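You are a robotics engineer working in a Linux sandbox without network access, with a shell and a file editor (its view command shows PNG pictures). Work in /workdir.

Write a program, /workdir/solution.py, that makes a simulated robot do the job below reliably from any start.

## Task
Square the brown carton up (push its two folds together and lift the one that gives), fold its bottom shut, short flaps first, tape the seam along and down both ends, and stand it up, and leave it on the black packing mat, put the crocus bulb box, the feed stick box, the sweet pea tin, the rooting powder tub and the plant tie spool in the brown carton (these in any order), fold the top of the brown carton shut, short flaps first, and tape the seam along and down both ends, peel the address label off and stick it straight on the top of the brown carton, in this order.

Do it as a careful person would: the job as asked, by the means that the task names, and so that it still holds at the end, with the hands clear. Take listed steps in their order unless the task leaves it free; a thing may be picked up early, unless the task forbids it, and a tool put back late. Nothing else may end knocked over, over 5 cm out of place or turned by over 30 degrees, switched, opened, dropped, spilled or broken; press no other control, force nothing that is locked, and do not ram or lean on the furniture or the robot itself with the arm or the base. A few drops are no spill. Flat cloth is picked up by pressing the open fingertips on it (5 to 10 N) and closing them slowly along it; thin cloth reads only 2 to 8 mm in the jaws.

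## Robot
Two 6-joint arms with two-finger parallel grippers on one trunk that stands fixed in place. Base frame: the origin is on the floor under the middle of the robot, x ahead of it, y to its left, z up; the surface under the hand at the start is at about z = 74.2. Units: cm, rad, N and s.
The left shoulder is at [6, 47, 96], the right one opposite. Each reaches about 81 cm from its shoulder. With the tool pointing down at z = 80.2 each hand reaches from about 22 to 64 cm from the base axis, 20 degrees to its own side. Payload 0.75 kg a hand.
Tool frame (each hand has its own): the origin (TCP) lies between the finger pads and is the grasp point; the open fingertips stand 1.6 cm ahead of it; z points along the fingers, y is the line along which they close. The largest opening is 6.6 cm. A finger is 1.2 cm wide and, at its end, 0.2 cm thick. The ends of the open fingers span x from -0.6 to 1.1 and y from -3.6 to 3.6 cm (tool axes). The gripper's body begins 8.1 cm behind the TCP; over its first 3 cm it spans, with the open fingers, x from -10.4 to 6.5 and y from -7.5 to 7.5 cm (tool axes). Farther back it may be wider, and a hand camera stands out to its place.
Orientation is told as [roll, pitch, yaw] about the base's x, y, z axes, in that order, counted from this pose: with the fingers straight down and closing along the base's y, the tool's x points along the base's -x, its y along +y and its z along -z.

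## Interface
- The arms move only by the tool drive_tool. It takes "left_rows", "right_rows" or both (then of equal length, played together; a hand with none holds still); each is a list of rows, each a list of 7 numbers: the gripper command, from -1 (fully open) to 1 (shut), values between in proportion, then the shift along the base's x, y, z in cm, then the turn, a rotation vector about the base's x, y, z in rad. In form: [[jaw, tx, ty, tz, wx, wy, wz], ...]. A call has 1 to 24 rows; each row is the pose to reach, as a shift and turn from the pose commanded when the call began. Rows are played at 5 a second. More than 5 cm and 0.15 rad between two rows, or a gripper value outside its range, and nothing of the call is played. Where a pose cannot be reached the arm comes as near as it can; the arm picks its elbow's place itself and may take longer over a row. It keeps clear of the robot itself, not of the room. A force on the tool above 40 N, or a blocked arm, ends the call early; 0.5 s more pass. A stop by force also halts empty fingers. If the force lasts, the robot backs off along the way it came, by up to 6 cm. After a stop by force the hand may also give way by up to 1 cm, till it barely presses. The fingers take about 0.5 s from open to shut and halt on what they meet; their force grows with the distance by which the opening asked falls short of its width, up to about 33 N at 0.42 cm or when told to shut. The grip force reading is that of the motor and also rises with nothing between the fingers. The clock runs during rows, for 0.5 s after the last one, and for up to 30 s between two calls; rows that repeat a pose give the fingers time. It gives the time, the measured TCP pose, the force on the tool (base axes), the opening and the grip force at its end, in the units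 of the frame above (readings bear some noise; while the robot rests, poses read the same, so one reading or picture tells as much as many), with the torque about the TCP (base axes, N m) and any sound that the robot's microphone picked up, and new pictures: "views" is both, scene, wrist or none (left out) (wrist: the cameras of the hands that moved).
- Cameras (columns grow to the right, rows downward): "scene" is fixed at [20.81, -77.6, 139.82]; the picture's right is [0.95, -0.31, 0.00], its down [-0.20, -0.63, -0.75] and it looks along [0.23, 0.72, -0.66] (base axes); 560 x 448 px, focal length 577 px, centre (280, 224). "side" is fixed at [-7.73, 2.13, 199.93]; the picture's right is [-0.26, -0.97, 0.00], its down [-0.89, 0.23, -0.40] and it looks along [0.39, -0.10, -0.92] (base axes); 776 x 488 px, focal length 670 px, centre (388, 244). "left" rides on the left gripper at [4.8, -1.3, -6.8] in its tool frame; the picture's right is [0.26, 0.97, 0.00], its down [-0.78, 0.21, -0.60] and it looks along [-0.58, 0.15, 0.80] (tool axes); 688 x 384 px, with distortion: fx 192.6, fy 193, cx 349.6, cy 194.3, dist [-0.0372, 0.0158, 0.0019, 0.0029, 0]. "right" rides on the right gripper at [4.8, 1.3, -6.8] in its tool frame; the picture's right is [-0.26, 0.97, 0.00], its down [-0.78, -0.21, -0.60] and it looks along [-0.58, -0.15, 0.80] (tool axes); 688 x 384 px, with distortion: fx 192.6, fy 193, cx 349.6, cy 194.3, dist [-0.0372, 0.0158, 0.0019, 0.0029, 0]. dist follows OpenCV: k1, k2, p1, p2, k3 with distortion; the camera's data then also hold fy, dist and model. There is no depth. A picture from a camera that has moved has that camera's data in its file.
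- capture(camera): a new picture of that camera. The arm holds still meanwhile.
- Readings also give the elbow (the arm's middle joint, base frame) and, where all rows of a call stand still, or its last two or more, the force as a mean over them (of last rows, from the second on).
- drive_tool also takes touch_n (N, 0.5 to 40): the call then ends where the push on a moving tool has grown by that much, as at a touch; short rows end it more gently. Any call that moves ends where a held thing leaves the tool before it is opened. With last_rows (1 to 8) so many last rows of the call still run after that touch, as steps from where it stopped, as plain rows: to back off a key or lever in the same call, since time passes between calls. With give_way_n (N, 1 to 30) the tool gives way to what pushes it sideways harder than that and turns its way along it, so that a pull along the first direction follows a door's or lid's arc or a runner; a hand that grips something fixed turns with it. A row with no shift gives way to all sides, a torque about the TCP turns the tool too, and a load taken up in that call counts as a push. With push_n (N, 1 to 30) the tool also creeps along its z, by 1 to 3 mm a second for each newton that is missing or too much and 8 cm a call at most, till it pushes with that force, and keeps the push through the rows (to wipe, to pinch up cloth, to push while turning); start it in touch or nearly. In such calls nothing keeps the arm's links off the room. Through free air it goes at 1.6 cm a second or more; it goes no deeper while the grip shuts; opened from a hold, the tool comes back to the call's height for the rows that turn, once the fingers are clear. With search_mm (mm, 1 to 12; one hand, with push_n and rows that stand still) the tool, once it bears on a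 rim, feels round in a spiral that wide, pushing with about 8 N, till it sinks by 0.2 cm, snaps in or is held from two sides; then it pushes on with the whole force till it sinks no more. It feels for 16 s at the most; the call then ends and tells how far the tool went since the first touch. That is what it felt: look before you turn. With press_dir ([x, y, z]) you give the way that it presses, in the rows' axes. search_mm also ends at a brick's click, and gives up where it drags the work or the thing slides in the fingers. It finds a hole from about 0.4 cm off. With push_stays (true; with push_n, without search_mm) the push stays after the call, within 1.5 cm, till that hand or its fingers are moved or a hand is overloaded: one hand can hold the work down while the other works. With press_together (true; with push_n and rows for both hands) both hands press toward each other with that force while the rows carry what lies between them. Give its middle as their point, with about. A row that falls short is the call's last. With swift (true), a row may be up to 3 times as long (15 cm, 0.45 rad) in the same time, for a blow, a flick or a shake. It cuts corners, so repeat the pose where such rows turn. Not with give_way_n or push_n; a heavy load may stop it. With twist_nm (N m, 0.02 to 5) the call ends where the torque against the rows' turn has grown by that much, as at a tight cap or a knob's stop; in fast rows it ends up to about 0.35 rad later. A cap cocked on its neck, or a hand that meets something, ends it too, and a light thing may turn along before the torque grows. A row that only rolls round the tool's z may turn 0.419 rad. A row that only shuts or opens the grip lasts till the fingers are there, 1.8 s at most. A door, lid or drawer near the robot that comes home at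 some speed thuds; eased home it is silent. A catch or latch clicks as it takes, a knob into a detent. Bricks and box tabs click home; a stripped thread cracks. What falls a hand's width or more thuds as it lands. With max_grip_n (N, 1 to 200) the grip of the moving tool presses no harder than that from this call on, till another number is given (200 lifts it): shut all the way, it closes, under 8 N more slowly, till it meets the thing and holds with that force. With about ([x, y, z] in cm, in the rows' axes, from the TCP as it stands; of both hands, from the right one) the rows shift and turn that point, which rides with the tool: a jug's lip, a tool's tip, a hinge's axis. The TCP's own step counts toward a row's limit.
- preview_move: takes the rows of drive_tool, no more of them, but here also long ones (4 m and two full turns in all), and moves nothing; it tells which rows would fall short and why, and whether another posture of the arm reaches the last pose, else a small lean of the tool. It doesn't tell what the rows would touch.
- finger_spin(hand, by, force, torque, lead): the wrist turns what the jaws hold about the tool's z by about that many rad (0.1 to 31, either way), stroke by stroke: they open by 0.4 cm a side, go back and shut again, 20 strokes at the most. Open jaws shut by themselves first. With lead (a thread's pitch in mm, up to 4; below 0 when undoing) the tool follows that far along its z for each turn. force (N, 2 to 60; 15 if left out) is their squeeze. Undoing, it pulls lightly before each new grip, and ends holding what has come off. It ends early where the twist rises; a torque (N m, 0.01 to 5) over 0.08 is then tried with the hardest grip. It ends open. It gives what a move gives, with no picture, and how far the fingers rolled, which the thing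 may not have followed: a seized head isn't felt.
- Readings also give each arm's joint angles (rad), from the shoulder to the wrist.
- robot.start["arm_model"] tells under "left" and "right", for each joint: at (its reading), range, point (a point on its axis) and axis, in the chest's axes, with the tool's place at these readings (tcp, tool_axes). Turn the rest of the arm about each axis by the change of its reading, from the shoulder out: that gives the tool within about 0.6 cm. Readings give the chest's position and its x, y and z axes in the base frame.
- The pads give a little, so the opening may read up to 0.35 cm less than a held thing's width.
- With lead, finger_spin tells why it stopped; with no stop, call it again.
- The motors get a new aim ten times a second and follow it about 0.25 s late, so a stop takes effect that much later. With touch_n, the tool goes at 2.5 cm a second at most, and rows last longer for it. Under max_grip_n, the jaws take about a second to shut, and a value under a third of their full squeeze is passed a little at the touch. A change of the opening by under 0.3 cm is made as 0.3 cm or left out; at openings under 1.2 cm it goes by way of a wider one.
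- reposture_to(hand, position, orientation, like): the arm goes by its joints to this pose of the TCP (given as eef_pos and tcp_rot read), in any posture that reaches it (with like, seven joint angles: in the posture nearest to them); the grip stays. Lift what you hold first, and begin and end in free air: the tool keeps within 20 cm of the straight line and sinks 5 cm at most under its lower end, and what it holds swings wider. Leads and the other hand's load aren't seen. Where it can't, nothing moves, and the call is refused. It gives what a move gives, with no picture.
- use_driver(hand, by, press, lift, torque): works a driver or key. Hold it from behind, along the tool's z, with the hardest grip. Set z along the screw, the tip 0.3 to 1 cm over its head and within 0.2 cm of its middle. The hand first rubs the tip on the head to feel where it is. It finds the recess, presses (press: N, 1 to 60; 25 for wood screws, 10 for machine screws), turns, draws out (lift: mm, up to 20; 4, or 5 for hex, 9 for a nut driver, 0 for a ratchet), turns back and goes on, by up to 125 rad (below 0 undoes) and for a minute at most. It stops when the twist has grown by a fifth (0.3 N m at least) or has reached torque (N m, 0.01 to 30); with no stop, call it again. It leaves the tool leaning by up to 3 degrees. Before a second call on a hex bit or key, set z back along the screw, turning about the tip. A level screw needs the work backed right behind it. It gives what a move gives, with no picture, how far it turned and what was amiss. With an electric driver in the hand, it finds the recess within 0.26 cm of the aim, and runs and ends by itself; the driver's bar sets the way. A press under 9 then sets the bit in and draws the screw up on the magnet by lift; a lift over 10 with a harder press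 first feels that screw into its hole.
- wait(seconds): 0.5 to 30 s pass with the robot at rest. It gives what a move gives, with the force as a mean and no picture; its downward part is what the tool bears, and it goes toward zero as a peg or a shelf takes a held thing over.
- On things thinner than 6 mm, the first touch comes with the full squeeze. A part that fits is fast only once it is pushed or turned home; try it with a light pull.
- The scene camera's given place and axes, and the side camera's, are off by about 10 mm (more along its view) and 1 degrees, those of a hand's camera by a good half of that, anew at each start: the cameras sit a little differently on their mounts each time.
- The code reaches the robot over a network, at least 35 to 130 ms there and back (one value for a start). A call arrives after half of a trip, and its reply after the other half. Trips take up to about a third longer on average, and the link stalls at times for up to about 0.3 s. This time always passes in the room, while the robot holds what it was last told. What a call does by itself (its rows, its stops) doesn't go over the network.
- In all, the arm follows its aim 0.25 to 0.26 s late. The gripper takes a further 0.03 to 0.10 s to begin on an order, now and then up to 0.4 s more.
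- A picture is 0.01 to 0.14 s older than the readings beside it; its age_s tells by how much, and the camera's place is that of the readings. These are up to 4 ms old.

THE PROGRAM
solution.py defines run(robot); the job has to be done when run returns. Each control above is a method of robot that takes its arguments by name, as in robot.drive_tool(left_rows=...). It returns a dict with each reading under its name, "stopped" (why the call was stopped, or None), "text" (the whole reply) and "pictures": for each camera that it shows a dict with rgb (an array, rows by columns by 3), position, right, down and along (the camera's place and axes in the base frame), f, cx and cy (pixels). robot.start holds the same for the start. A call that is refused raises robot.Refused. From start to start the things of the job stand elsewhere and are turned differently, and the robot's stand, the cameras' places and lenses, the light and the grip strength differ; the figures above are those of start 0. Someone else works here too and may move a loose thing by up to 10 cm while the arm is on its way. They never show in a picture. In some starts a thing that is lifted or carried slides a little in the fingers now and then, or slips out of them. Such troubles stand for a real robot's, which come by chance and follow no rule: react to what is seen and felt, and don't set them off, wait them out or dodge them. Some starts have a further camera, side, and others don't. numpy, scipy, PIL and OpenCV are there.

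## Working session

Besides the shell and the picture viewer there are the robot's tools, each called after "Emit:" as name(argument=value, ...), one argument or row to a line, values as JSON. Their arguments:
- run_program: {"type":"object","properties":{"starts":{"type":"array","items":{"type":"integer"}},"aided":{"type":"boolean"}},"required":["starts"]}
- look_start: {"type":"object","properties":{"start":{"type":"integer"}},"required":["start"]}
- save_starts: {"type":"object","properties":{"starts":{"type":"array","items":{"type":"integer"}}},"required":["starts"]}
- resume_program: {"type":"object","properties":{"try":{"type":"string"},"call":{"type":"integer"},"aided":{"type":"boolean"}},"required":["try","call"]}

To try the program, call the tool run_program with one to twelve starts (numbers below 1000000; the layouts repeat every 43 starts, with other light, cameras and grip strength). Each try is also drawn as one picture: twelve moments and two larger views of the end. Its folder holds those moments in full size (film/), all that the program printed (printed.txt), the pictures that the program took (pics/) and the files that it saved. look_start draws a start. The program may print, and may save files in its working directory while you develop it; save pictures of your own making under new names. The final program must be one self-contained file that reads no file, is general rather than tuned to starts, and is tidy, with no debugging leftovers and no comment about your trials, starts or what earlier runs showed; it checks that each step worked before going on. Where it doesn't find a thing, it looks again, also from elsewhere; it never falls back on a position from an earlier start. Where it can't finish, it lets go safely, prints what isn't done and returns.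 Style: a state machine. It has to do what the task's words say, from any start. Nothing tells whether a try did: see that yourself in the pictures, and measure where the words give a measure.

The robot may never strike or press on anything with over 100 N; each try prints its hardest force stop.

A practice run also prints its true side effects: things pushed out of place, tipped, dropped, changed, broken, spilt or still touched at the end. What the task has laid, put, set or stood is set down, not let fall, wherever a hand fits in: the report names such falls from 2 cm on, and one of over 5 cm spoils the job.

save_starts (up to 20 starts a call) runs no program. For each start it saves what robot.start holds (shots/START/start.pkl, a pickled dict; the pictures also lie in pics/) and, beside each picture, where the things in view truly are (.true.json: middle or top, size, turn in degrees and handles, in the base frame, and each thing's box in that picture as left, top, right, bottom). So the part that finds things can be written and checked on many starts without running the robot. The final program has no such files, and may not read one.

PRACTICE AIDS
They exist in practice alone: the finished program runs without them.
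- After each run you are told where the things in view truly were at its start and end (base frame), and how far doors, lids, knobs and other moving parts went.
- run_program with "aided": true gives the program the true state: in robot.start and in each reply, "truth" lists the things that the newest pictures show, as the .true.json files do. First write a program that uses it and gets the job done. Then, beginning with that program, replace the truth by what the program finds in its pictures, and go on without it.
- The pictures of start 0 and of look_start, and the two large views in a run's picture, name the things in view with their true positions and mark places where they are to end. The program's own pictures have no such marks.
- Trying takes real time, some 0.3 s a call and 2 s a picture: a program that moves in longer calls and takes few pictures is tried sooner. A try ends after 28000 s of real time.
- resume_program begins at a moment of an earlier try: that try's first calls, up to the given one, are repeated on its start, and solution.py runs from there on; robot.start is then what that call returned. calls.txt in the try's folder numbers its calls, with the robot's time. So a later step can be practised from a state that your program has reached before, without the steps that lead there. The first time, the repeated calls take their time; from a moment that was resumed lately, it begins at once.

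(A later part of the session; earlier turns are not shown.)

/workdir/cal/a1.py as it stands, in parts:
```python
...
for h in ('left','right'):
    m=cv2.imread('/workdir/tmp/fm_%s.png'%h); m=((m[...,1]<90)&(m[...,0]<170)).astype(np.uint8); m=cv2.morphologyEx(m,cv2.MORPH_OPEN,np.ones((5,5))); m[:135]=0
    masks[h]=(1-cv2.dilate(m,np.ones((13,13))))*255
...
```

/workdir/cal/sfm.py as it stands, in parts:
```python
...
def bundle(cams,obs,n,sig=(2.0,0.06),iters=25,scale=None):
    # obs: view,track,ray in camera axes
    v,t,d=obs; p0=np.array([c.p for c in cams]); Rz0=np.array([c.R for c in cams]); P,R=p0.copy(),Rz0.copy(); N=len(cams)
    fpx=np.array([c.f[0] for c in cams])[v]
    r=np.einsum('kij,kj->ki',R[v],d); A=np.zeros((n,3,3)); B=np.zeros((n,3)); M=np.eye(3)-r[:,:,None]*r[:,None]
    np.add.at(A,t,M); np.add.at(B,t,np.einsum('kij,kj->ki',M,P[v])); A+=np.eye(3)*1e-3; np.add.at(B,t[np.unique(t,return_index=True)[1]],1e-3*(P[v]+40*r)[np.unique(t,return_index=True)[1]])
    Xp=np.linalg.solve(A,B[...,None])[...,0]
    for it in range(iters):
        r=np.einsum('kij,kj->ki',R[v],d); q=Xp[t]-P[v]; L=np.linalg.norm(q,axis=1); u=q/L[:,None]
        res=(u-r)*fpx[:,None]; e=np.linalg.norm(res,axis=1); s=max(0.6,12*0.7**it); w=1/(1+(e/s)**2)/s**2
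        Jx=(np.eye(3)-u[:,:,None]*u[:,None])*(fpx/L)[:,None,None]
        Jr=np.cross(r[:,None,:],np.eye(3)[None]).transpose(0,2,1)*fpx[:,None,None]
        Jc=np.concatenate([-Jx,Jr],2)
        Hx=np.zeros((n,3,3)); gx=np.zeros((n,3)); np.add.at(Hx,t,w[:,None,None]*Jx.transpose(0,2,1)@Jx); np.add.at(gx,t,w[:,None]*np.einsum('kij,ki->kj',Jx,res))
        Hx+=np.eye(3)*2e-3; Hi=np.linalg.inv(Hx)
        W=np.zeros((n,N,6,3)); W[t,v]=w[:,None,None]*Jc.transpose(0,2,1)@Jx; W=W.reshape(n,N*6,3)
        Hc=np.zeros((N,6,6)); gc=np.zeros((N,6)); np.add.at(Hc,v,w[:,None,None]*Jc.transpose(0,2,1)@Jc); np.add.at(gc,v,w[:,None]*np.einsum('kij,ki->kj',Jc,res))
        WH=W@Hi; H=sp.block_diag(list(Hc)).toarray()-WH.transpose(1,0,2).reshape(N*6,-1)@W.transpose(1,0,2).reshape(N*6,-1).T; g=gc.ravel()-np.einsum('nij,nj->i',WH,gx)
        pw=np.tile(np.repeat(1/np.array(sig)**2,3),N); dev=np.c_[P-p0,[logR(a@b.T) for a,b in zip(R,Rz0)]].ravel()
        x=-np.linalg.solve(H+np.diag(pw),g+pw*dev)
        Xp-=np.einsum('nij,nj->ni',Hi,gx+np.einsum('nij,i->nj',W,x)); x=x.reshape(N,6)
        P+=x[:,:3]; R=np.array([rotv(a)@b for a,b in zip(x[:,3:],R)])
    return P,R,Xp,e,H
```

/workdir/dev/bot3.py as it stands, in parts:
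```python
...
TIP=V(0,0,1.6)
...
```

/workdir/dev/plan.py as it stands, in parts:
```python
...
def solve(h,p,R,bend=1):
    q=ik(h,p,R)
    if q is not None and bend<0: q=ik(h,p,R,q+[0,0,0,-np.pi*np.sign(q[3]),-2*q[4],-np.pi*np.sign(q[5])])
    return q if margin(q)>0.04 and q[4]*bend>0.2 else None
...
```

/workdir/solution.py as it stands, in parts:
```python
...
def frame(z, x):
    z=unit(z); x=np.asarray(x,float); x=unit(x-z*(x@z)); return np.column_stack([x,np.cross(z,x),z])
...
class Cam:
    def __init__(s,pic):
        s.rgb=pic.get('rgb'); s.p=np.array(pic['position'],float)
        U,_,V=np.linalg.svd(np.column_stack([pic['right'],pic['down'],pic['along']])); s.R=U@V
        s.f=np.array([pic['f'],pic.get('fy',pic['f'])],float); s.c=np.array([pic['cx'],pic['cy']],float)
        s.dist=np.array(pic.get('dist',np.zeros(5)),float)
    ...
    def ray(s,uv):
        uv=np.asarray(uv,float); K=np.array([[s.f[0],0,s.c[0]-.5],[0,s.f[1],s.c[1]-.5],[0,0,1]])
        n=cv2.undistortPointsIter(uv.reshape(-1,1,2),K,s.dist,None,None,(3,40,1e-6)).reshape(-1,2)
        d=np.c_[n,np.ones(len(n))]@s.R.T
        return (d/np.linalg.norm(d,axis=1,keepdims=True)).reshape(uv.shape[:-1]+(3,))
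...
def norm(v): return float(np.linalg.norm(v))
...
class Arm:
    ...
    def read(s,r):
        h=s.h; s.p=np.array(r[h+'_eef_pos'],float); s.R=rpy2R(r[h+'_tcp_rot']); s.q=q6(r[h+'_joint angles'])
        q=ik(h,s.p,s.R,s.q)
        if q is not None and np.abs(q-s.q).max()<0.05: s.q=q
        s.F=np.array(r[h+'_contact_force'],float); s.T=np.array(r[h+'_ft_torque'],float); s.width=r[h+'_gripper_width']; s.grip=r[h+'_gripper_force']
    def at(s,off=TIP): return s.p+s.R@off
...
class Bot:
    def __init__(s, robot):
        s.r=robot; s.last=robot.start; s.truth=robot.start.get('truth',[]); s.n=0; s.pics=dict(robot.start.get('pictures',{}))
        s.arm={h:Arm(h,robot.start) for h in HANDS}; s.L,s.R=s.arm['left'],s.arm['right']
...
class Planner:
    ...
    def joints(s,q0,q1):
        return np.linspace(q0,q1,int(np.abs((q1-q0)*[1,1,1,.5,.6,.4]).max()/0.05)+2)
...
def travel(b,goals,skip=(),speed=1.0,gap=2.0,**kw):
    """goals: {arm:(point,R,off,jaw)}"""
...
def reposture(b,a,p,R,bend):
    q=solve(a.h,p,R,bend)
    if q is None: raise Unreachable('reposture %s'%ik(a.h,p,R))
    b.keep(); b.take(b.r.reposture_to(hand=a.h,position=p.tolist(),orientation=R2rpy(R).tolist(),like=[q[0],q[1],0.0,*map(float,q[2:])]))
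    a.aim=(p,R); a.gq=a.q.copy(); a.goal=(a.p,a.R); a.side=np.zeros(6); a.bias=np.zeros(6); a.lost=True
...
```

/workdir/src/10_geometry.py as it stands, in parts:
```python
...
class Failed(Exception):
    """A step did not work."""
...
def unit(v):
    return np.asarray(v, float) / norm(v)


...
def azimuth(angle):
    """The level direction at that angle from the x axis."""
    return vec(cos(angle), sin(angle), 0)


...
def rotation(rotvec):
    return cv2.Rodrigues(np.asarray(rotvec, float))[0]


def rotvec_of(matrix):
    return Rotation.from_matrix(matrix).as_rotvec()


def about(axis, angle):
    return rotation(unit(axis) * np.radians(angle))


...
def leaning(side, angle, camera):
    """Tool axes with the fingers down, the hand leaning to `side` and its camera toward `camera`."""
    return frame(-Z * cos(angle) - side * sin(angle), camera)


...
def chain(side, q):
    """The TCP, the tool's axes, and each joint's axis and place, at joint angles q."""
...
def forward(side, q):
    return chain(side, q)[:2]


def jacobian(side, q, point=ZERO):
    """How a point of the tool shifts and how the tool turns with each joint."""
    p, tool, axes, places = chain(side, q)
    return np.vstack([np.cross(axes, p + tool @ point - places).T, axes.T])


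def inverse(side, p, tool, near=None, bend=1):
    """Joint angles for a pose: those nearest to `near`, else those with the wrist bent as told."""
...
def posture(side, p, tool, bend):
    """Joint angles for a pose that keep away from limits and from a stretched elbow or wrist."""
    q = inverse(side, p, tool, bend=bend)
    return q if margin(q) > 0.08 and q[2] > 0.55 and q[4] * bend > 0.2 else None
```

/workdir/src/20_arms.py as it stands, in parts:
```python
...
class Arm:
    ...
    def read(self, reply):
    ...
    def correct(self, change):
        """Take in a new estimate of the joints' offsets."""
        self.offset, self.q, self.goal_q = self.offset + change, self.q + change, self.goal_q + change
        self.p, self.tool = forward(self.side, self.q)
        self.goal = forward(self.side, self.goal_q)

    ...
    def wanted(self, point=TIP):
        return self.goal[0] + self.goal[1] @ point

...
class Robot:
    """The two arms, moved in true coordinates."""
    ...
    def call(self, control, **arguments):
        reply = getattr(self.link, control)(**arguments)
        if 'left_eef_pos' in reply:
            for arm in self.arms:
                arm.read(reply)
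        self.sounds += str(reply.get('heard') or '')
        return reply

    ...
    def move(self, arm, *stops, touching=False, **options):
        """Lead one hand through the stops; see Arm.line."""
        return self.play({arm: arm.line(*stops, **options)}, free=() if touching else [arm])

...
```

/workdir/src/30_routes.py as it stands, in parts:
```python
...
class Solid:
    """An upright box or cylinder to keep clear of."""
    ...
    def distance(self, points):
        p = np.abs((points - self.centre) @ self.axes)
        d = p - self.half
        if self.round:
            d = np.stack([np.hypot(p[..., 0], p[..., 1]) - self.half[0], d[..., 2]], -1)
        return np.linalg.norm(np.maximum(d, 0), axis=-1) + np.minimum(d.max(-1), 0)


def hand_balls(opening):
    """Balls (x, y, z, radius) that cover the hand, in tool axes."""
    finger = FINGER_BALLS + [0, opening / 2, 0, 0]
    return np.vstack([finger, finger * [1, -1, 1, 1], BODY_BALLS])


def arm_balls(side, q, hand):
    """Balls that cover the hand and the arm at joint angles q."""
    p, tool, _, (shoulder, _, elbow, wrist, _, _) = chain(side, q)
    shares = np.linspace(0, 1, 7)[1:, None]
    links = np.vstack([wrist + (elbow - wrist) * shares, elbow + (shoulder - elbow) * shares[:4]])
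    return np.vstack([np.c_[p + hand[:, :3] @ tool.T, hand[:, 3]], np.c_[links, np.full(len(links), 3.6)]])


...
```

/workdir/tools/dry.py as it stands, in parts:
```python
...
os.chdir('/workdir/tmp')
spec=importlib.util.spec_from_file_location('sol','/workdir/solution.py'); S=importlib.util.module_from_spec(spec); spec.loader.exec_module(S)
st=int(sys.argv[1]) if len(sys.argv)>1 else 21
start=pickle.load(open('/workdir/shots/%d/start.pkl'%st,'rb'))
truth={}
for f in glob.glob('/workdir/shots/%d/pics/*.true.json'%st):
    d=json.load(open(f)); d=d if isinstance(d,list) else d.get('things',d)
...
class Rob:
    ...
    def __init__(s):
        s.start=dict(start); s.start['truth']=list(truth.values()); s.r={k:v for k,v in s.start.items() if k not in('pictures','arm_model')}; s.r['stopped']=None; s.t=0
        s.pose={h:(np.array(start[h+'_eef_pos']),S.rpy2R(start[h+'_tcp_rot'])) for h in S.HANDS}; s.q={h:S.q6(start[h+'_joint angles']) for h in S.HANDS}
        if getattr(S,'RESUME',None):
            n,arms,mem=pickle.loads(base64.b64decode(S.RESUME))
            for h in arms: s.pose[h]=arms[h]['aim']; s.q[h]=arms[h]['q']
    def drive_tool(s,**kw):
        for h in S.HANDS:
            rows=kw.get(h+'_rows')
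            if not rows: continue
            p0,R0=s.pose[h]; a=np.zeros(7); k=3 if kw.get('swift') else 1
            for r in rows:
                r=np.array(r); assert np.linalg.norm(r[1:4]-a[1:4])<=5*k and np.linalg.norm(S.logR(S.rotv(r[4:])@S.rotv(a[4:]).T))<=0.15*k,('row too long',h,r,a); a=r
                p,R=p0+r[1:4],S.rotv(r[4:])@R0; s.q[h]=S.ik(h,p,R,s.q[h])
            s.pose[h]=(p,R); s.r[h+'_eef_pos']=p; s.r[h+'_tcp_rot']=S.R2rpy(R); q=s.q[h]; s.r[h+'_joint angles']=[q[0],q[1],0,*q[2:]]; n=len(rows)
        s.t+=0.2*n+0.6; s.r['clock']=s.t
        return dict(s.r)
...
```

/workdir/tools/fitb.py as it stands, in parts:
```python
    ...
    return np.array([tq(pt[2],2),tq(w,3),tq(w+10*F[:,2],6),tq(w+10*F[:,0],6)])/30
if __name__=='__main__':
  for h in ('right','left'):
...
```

```bash
cd /workdir; cat > tools/base.py <<'EOF'
import glob,os,sys,pickle,json,time
for _f in sorted(glob.glob('/workdir/src/*.py')): exec(compile(open(_f).read(),_f,'exec'))
np.set_printoptions(suppress=True,linewidth=200,precision=2)
EOF
cat > cal/design.py <<'EOF'
exec(open('/workdir/tools/base.py').read())
rng=np.random.default_rng(int(sys.argv[1]))
solids=[Solid((60,0,74),(200,300,20)),Solid((60,36,124),(30,46,52)),Solid((80,0,85),(46,90,40)),Solid((-8,0,120),(10,10,90))]
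def pose(v): return vec(*v[:3]),Rotation.from_euler('yxz',[v[4],v[3],v[5]],degrees=True).as_matrix()@DOWN
def cam(side,q):
    p,F,ax,pt=chain(side,q); c=vec(4.8,1.3*SIGN[side],-6.8); return p+F@c,F,jacobian(side,q,c)
def sample(side):
    s=-SIGN[side]
    while True:
        v=np.array([rng.integers(22,46),s*rng.integers(8,42)-(4 if s<0 else 0),rng.integers(90,112),5*rng.integers(-9,10),5*rng.integers(-8,7),5*rng.integers(-15,16)])
        q=posture(side,*pose(v),1)
        if q is None or q[4]<0.35: continue
        c,F,J=cam(side,q); d=F@unit(vec(-.25,0,1)); hit=c+d*(74-c[2])/d[2]
        if not(d[2]<-0.6 and 33<hit[0]<56 and (-15<hit[1]<30 if s>0 else -38<hit[1]<8)): continue
        B=arm_balls(side,q,hand_balls(6.6))
        if min((x.distance(B[:,:3])-B[:,3]).min() for x in solids)<2.5: continue
        if (s*(B[:,1]+2)-B[:,3]).min()<2: continue
        return v,q
def rows(side,q):
    c,F,J=cam(side,q); A=np.zeros((6,28)); k=0 if side=='left' else 12
    A[:,k:k+6]=J; A[:3,k+6:k+9]=F; A[3:,k+9:k+12]=F; r=c-vec(40,-10,74)
    A[0,24]=A[1,25]=1; A[:3,26]=np.cross(Z,r); A[5,26]=1; A[:3,27]=r
    return A/vec(.05,.05,.05,.0015,.0015,.0015)[:,None]
pri=np.diag(1/np.r_[np.tile([.04]*6+[.4]*3+[.008]*3,2),9,9,1,1]**2)
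tests=[]
for side in SIGN:
    while sum(t[0]==side for t in tests)<40:
        q=posture(side,vec(rng.uniform(28,55),rng.uniform(-25,10),rng.uniform(76,95)),leaning(azimuth(rng.uniform(0,360)),rng.uniform(0,60),azimuth(rng.uniform(0,360))),1 if side=='left' or rng.random()<.6 else -1)
        if q is None: continue
        A=np.zeros((3,28)); k=0 if side=='left' else 12; A[:,k:k+6]=jacobian(side,q,TIP)[:3]; tests.append((side,A))
T=np.vstack([t[1] for t in tests]); TT=T.T@T/len(tests)
pool={s:[sample(s) for i in range(700)] for s in SIGN}; I={s:[rows(s,q).T@rows(s,q) for v,q in pool[s]] for s in SIGN}
for N in (6,8):
    cur={s:list(range(N)) for s in SIGN}
    def cost(cur): return np.sqrt(np.trace(np.linalg.solve(pri+sum(I[s][i] for s in SIGN for i in cur[s]),TT)))
    best=cost(cur); print('random',best)
    for it in range(3):
        for s in SIGN:
            for k in range(N):
                for i in range(700):
                    old=cur[s][k]; cur[s][k]=i; c=cost(cur)
                    if c<best: best=c
                    else: cur[s][k]=old
    print(N,best)
    for s in SIGN:
        for i in sorted(cur[s],key=lambda i:pool[s][i][0][5]): print(s,pool[s][i][0].tolist(),pool[s][i][1])
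EOF
time python3 cal/design.py 0
```

```text
random 0.09502510082027278
6 0.05845191930678101
left [34.0, 16.0, 91.0, 45.0, 20.0, -75.0] [ 1.18  0.47  1.66 -0.79  1.44  0.3 ]
left [34.0, 35.0, 111.0, 20.0, -30.0, -75.0] [ 0.19 -0.52  2.02  0.36  1.13 -1.28]
left [31.0, 12.0, 105.0, 20.0, -10.0, 35.0] [ 1.02  0.52  0.9  -0.18  2.07  1.54]
left [33.0, 41.0, 97.0, -40.0, 30.0, 55.0] [-0.35 -0.2   2.34  0.89  1.28  0.02]
left [22.0, 13.0, 91.0, -45.0, 15.0, 70.0] [ 1.37 -0.06  2.44 -1.45  0.47 -2.54]
left [24.0, 9.0, 109.0, -15.0, -20.0, 75.0] [ 1.31  0.32  1.09 -0.41  1.89  2.57]
right [40.0, -14.0, 111.0, -5.0, 15.0, -55.0] [0.66 0.56 0.6  0.3  2.04 1.76]
right [43.0, -43.0, 105.0, 45.0, 30.0, -45.0] [-0.32  0.08  1.76  0.88  1.57  0.11]
right [23.0, -12.0, 99.0, 35.0, -25.0, -40.0] [ 1.45 -0.02  2.01 -0.82  1.06  2.68]
right [24.0, -18.0, 92.0, -30.0, -30.0, 50.0] [ 1.39 -0.05  2.32 -0.96  0.86  1.03]
right [29.0, -43.0, 98.0, -30.0, -30.0, 70.0] [-0.21 -0.79  2.64  0.64  0.81 -1.91]
right [42.0, -15.0, 104.0, 10.0, -5.0, 70.0] [ 0.65  0.46  1.    0.2   1.7  -0.54]
random 0.08576835617865054
8 0.05008702016805658
left [34.0, 16.0, 91.0, 45.0, 20.0, -75.0] [ 1.18  0.47  1.66 -0.79  1.44  0.3 ]
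left [25.0, 39.0, 95.0, 35.0, -25.0, -65.0] [ 0.67 -0.96  2.81 -0.46  0.66 -0.33]
left [34.0, 12.0, 111.0, 15.0, 5.0, -50.0] [ 1.01  0.46  0.77 -0.27  2.02  0.04]
left [31.0, 8.0, 91.0, -45.0, -5.0, 0.0] [ 0.82  0.18  2.09  1.19  0.47 -0.14]
left [22.0, 40.0, 97.0, -45.0, 5.0, 45.0] [-0.52 -0.94  2.76  0.82  1.3   0.  ]
left [32.0, 39.0, 106.0, -40.0, 30.0, 65.0] [-0.28 -0.47  2.25  0.87  1.34  0.46]
left [24.0, 9.0, 109.0, -15.0, -20.0, 75.0] [ 1.31  0.32  1.09 -0.41  1.89  2.57]
left [24.0, 9.0, 109.0, -15.0, -20.0, 75.0] [ 1.31  0.32  1.09 -0.41  1.89  2.57]
right [40.0, -14.0, 111.0, -5.0, 15.0, -55.0] [0.66 0.56 0.6  0.3  2.04 1.76]
right [23.0, -15.0, 102.0, 10.0, -35.0, -50.0] [ 1.38  0.15  1.64 -0.57  1.64  2.36]
right [43.0, -43.0, 105.0, 45.0, 30.0, -45.0] [-0.32  0.08  1.76  0.88  1.57  0.11]
right [23.0, -12.0, 99.0, 35.0, -25.0, -40.0] [ 1.45 -0.02  2.01 -0.82  1.06  2.68]
right [31.0, -45.0, 97.0, 45.0, -10.0, -25.0] [-0.52 -0.45  2.53  0.91  1.11 -0.46]
right [24.0, -17.0, 92.0, -25.0, -30.0, 65.0] [ 1.28 -0.14  2.39 -0.92  0.58  0.74]
right [45.0, -43.0, 90.0, -25.0, -30.0, 70.0] [-0.1   0.02  2.28  0.99  0.49 -2.25]
right [27.0, -19.0, 111.0, -40.0, 15.0, 70.0] [ 1.28  0.09  1.46 -0.69  1.88  0.04]
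real	0m4.287s
user	0m4.314s
sys	0m0.096s
```

```bash
cd /workdir
cat > src/40_cameras.py <<'EOF'
# ---------------------------------------------------------------------------- cameras

TABLE_Z, MAT_Z = 74.0, 74.2
FINGER_HULL = np.array([[x, y, z] for xs, ys, z in (((-.75, .75), (-.1, .4), 1.75), ((-4.5, 2.9), (-.1, 4), -8.1))
                        for x in xs for y in ys])


class View:
    """A picture without distortion, the camera that took it, and the part that the robot hides."""

    def __init__(self, name, picture, arms):
        self.name = name
        self.matrix = np.array([[picture['f'], 0, picture['cx'] - 0.5],
                                [0, picture.get('fy', picture['f']), picture['cy'] - 0.5], [0, 0, 1]])
        distortion = np.array(picture.get('dist', np.zeros(5)), float)
        self.rgb = cv2.undistort(np.ascontiguousarray(picture['rgb']), self.matrix, distortion)
        self.size = self.rgb.shape[:2]
        self.inside = cv2.undistort(np.full(self.size, 255, np.uint8), self.matrix, distortion) == 255
        self.arms = {arm.side: (arm.q - arm.offset, arm.width) for arm in arms}
        self.place = self.axes = self.open = None

    def homogeneous(self, points):
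        return (points - self.place) @ (self.axes @ self.matrix.T)

    def pixels(self, points):
        h = self.homogeneous(points)
        return h[..., :2] / np.maximum(h[..., 2:], 1e-3)

    def own_rays(self, pixels):
        rays = np.concatenate([pixels, np.ones(pixels.shape[:-1] + (1,))], -1) @ np.linalg.inv(self.matrix).T
        return rays / np.linalg.norm(rays, axis=-1, keepdims=True)

    def on_level(self, pixels, z):
        """Where the pixels' rays meet the height z; far away if they don't."""
        rays = self.own_rays(pixels) @ self.axes.T
        return self.place + rays * ((z - self.place[2]) / np.minimum(rays[..., 2:], -1e-3))

    def cover(self, mask, corners):
        """Set the mask where the convex hull of the corners shows."""
        shares = np.linspace(0, 1, 12)[:, None, None, None]
        points = (corners[:, None] * shares + corners * (1 - shares)).reshape(-1, 3)
        points = points[self.homogeneous(points)[:, 2] > 0.4]
        if len(points):
            cv2.fillConvexPoly(mask, cv2.convexHull(self.pixels(points).round().astype(np.int32)), 1)

    def mask_robot(self, offsets):
        hidden = np.zeros(self.size, np.uint8)
        for side, (reading, width) in self.arms.items():
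            q = reading + offsets[side]
            p, tool, _, (shoulder, _, elbow, wrist, _, _) = chain(side, q)
            for way in (1, -1):
                self.cover(hidden, p + ((FINGER_HULL + Y * width / 2) * [1, way, 1]) @ tool.T)
            if side != self.name:
                for x, y, z in (((-4, 4), 7.8, (-8, -12)), ((-10.8, 7), 3.8, (-7.5, -14)), ((3, 7), 3.8, (-6, -9))):
                    self.cover(hidden, p + np.array([[a, b, c] for a in x for b in (-y, y) for c in z]) @ tool.T)
                cube = np.vstack([np.eye(3), -np.eye(3), CUBE * 1.15])
                for a, b, radius in ((p - 15 * tool[:, 2], wrist, 4.6), (wrist, elbow, 5.2), (elbow, shoulder, 7)):
                    self.cover(hidden, np.vstack([a + radius * cube, b + radius * cube]))
        self.open = self.inside & (cv2.dilate(hidden, np.ones((5, 5))) == 0)


CUBE = np.array([[x, y, z] for x in (-.5, .5) for y in (-.5, .5) for z in (-.5, .5)])


class Eyes:
    """Takes pictures and knows where the cameras truly are."""

    def __init__(self, robot):
        self.robot = robot
        self.mounts = {}                # a hand's camera in tool axes, a fixed one in the base frame
        for name, picture in robot.link.start['pictures'].items():
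            place = vec(*picture['position'])
            axes = frame(picture['along'], vec(*picture['right']))
            for arm in robot.arms:
                if arm.side == name:
                    place, axes = (place - arm.p) @ arm.tool, arm.tool.T @ axes
            self.mounts[name] = (place, axes)
        self.fixed = [name for name in self.mounts if name not in SIGN]

    def look(self, *names):
        views = [View(name, self.robot.call('capture', camera=name)['pictures'][name], self.robot.arms)
                 for name in names]
        for view in views:
            self.put(view)
            view.mask_robot(self.offsets())
        return views

    def offsets(self):
        return {arm.side: arm.offset for arm in self.robot.arms}

    def put(self, view):
        """Place the view's camera. Returns how it shifts and turns with its mount and joints."""
        view.place, view.axes = place, axes = self.mounts[view.name]
        if view.name not in SIGN:
            return np.eye(6)
        q = view.arms[view.name][0] + self.offsets()[view.name]
        p, tool = forward(view.name, q)
        view.place, view.axes = p + tool @ place, tool @ axes
        return np.hstack([np.kron(np.eye(2), tool), jacobian(view.name, q, place)])

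    def calibrate(self, views):
        """Adjust joint offsets and camera mounts till the views agree on their common features.

        Returns for each camera how many of its features then agree.
        """
        view_of, point_of, rays = feature_tracks(views)
        spread = {name: [0.5] * 3 + [0.008] * 3 + [0.04] * 6 if name in SIGN else [1.2] * 3 + [0.02] * 3
                  for name in self.mounts}
        ends = np.cumsum([len(values) for values in spread.values()])
        span = {name: slice(end - len(spread[name]), end) for name, end in zip(spread, ends)}
        prior = 1 / np.concatenate(list(spread.values())) ** 2
        total, points = np.zeros(len(prior)), None
        for turn in range(24):
            links = np.zeros((len(views), 6, len(prior)))
            for link, view in zip(links, views):
                link[:, span[view.name]] = self.put(view)
            places = np.array([view.place for view in views])[view_of]
            seen = np.einsum('kij,kj->ki', np.array([view.axes for view in views])[view_of], rays)
            focal = np.array([view.matrix[0, 0] for view in views])[view_of]
            if points is None:
                points = triangulate(point_of, places, seen)
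            change, points, errors = bundle_step(points, point_of, places, seen, focal, links[view_of],
                                                 prior, total, tolerance=max(0.6, 14 * 0.75 ** turn))
            total += change
            for name, (place, axes) in self.mounts.items():
                own = change[span[name]]
                self.mounts[name] = (place + own[:3], rotation(own[3:6]) @ axes)
            for arm in self.robot.arms:
                arm.correct(change[span[arm.side]][6:])
        for view in views:
            self.put(view)
            view.mask_robot(self.offsets())
        names = np.array([view.name for view in views])[view_of]
        return {name: int(((names == name) & (errors < 1.5)).sum()) for name in self.mounts}


def features(view):
    """Rays and descriptors of the picture's SIFT features."""
    grey = cv2.createCLAHE(2.0, (4, 4)).apply(cv2.cvtColor(view.rgb, cv2.COLOR_RGB2GRAY))
    mask = cv2.erode(view.open.astype(np.uint8), np.ones((7, 7)))
    keys, descriptors = cv2.SIFT_create(0, 4, 0.025, 12, 1.3, enable_precise_upscale=True).detectAndCompute(grey, mask)
    best = np.argsort([-key.response for key in keys])[:1600]
    descriptors = np.sqrt(descriptors[best] / descriptors[best].sum(1, keepdims=True))
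    return view.own_rays(np.array([keys[k].pt for k in best])), descriptors


def matches(a, b, rays_a, descriptors_a, rays_b, descriptors_b):
    """Pairs of features that look alike and fit the geometry of the two views."""
    base = unit(b.place - a.place)
    seen_a, seen_b = (rays_a @ a.axes.T).astype(np.float32), (rays_b @ b.axes.T).astype(np.float32)
    normals = np.cross(base, seen_a).astype(np.float32)
    normals /= np.linalg.norm(normals, axis=1, keepdims=True)
    distance = 2 - 2 * descriptors_a @ descriptors_b.T
    distance[(np.abs(normals @ seen_b.T) > 0.13) | ((seen_a @ base)[:, None] < seen_b @ base - 0.13)] = 4
    i, j = np.arange(len(distance)), distance.argmin(1)
    mutual, best = distance.argmin(0)[j] == i, distance[i, j]
    distance[i, j] = 4
    good = mutual & (best < 0.68 * distance.min(1)) & (best < 0.3)
    i, j = i[good], j[good]
    if len(i) < 12:
        return []
    _, fits = cv2.findEssentialMat(rays_a[i, :2] / rays_a[i, 2:], rays_b[j, :2] / rays_b[j, 2:], np.eye(3),
                                   cv2.RANSAC, 0.999, 0.006)
    return [] if fits is None or fits.sum() < 10 else list(zip(i[fits[:, 0] > 0], j[fits[:, 0] > 0]))


def feature_tracks(views):
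    """For each sighting of a feature that several views share: the view, the feature and the ray."""
    found, track_of = [features(view) for view in views], {}
    for a, first in enumerate(views):
        for b, second in enumerate(views[:a]):
            if norm(first.place - second.place) > 1:
                for i, j in matches(first, second, *found[a], *found[b]):
                    joined = track_of.get((a, i), {(a, i)}) | track_of.get((b, j), {(b, j)})
                    track_of.update(dict.fromkeys(joined, joined))
    tracks = [sorted(track) for key, track in track_of.items()
              if key == min(track) and len({view for view, _ in track}) == len(track)]
    if not tracks:
        raise Failed('the pictures have nothing in common')
    sightings = [(view, k, found[view][0][i]) for k, track in enumerate(tracks) for view, i in track]
    return [np.array(column) for column in zip(*sightings)]


def sum_by(index, values):
    total = np.zeros((index.max() + 1,) + values.shape[1:])
    np.add.at(total, index, values)
    return total


def triangulate(point_of, places, rays):
    across = np.eye(3) - rays[:, :, None] * rays[:, None]
    return np.linalg.solve(sum_by(point_of, across + 5e-4 * np.eye(3)),
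                           sum_by(point_of, across @ places[..., None] + 5e-4 * (places + 40 * rays)[..., None]))[..., 0]


def bundle_step(points, point_of, places, rays, focal, links, prior, total, tolerance):
    """One robust Gauss-Newton step of a bundle adjustment; points near the table are drawn onto it."""
    way = points[point_of] - places
    distance = np.linalg.norm(way, axis=1)
    way /= distance[:, None]
    misfit = (way - rays) * focal[:, None]
    errors = np.linalg.norm(misfit, axis=1)
    root = 1 / np.hypot(tolerance, errors)
    by_point = (np.eye(3) - way[:, :, None] * way[:, None]) * (root * focal / distance)[:, None, None]
    by_turn = np.cross(np.eye(3), rays[:, None]) * (root * focal)[:, None, None]
    by_model = np.concatenate([-by_point, by_turn], 2) @ links
    misfit *= root[:, None]
    height = points[:, 2] - TABLE_Z
    on_table = 0.3 / ((0.3 * tolerance) ** 2 + height ** 2) * (np.abs(height) < tolerance)
    inverses = np.linalg.inv(sum_by(point_of, by_point @ by_point) + 2e-3 * np.eye(3)
                             + on_table[:, None, None] * np.outer(Z, Z))
    pull = sum_by(point_of, by_point @ misfit[..., None])[..., 0] + (on_table * height)[:, None] * Z
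    coupling = sum_by(point_of, by_point @ by_model)
    reduced = (inverses @ coupling).reshape(-1, len(prior))
    by_model = by_model.reshape(-1, len(prior))
    change = -np.linalg.solve(by_model.T @ by_model - coupling.reshape(-1, len(prior)).T @ reduced + np.diag(prior),
                              by_model.T @ misfit.ravel() - reduced.T @ pull.ravel() + prior * total)
    return change, points - (inverses @ (pull + coupling @ change)[..., None])[..., 0], errors


EOF
cat > dev2/s1.py <<'EOF'
SURVEY = [(34, 16, 100, 0, 0, 0), (25, 11, 106, -15, -20, 55), (24, 15, 94, -35, 15, 55), (33, 38, 98, -35, 25, 50),
          (30, 30, 104, 0, -15, 0), (32, 35, 108, 20, -25, -60), (34, 17, 93, 35, 20, -55), (28, 42, 102, 0, 0, -25)]
def survey_pose(side,v):
    x,y,z,roll,pitch,yaw=v; s=-SIGN[side]
    return vec(x,s*(y+3)-3,z),about(Z,s*yaw)@about(X,s*roll)@about(Y,pitch)@DOWN
def run(link):
    import pickle,time
    np.set_printoptions(suppress=True,linewidth=200,precision=2)
    robot=Robot(link); eyes=Eyes(robot)
    robot.room=dict(things=Solid((60,0,74),(200,300,20)),planter=Solid((60,36,124),(30,46,52)),back=Solid((80,0,85),(46,90,40)),pole=Solid((-8,0,120),(10,10,90)))
    for arm in robot.arms:
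        p=arm.p+Z
        robot.reposture(arm,p,DOWN,1); a=arm.p-p
        robot.move(arm,(arm.wanted()+Z,)); print(arm.side,a,arm.at()-arm.wanted())
    views=[]
    for v in SURVEY:
        robot.travel({arm:(*survey_pose(arm.side,v),FULL_WIDTH) for arm in robot.arms},point=ZERO)
        views+=eyes.look('left','right')
    views+=eyes.look(*eyes.fixed)
    pickle.dump(([vars(v) for v in views],eyes.mounts,link.start.get('truth')),open('views.pkl','wb'))
    t=time.time(); print(eyes.calibrate(views),time.time()-t,[np.degrees(a.offset) for a in robot.arms],robot.call('wait',seconds=0.5)['clock'])
EOF
cat > tools/dry2.py <<'EOF'
import sys,pickle,os,importlib.util,numpy as np,json,glob,base64
from scipy.spatial.transform import Rotation
os.chdir('/workdir/tmp')
spec=importlib.util.spec_from_file_location('sol','/workdir/solution.py'); S=importlib.util.module_from_spec(spec); sys.modules['sol']=S; spec.loader.exec_module(S)
class Rob:
    class Refused(Exception): pass
    def __init__(s,st):
        start=pickle.load(open('/workdir/shots/%d/start.pkl'%st,'rb')); truth={}
        for f in glob.glob('/workdir/shots/%d/pics/*.true.json'%st):
            for t in json.load(open(f))['things']: truth[t['name']]=t
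        s.start=dict(start); s.start['truth']=list(truth.values()); s.r={k:v for k,v in s.start.items() if k not in('pictures','arm_model')}; s.r['stopped']=None; s.t=0; s.calls=0; s.pics=0
        s.pose={h:(np.array(start[h+'_eef_pos']),Rotation.from_euler('xyz',start[h+'_tcp_rot']).as_matrix()@S.DOWN) for h in S.SIGN}; s.q={h:np.delete(start[h+'_joint angles'],2) for h in S.SIGN}
    def put(s,h,p,R):
        s.pose[h]=(p,R); s.r[h+'_eef_pos']=p; s.r[h+'_tcp_rot']=Rotation.from_matrix(R@S.DOWN).as_euler('xyz'); s.r[h+'_joint angles']=np.insert(s.q[h],2,0)
    def drive_tool(s,**kw):
        for h in S.SIGN:
            rows=kw.get(h+'_rows')
            if not rows: continue
            p0,R0=s.pose[h]; a=np.zeros(7); assert len(rows)<=24
            for r in rows:
                r=np.array(r); assert np.linalg.norm(r[1:4]-a[1:4])<=5 and np.linalg.norm(S.rotvec_of(S.rotation(r[4:])@S.rotation(a[4:]).T))<=0.15,('row too long',h,r,a); a=r
                p,R=p0+r[1:4],S.rotation(r[4:])@R0; s.q[h]=S.inverse(h,p,R,s.q[h]); assert s.q[h] is not None,('no ik',h,p)
            s.put(h,p,R); n=len(rows); s.r[h+'_gripper_width']=3.3*(1-r[0])
        s.t+=0.2*n+0.6; s.r['clock']=s.t; s.calls+=1
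        return dict(s.r)
    def reposture_to(s,hand,position,orientation,like):
        s.q[hand]=np.delete(like,2); s.put(hand,np.array(position),Rotation.from_euler('xyz',orientation).as_matrix()@S.DOWN); s.t+=4
        return dict(s.r)
    def capture(s,camera):
        r=dict(s.r); r['pictures']={camera:s.start['pictures'][camera]}; s.pics+=1; return r
    def wait(s,seconds): s.t+=seconds; return dict(s.r)
if __name__=='__main__':
    for st in sys.argv[1:] or [21]:
        r=Rob(int(st)); S.run(r); print(st,'t=%.0f'%r.t)
EOF
cat src/*.py dev2/s1.py > solution.py; python3 tools/dry2.py 21 37 39 2>&1 | tail -20
```

```text
left [-0.  0.  0.] [ 0.19 -0.18  1.67]
right [-0. -0.  0.] [0.01 0.14 0.83]
{'scene': 37, 'right': 3094, 'left': 3031, 'side': 54} 18.157339334487915 [array([ 6.92, -2.66, 14.44,  5.36, -6.65,  1.32]), array([  8.7 ,  -8.95,  24.35,   3.58, -14.73,   4.53])] 32.4
21 t=33
left [-0.  0.  0.] [0.16 0.17 0.95]
right [-0. -0. -0.] [0.13 0.17 1.22]
{'scene': 26, 'right': 2375, 'left': 3313, 'side': 60} 13.750601530075073 [array([ 3.74, -1.36, 13.53,  3.67, -8.54,  2.46]), array([  6.95, -11.67,  25.79,   4.3 , -14.21,   5.43])] 34.2
37 t=35
left [0. 0. 0.] [ 0.13 -0.14  1.79]
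right [-0.  0. -0.] [ 0.22 -0.25  1.07]
{'scene': 84, 'right': 3017, 'left': 3378, 'side': 67} 12.982205629348755 [array([ 1.57, -2.14,  9.4 ,  3.44, -3.26,  1.88]), array([ 2.12,  2.45,  7.46,  2.01, -5.61,  0.38])] 33.800000000000004
39 t=34
```

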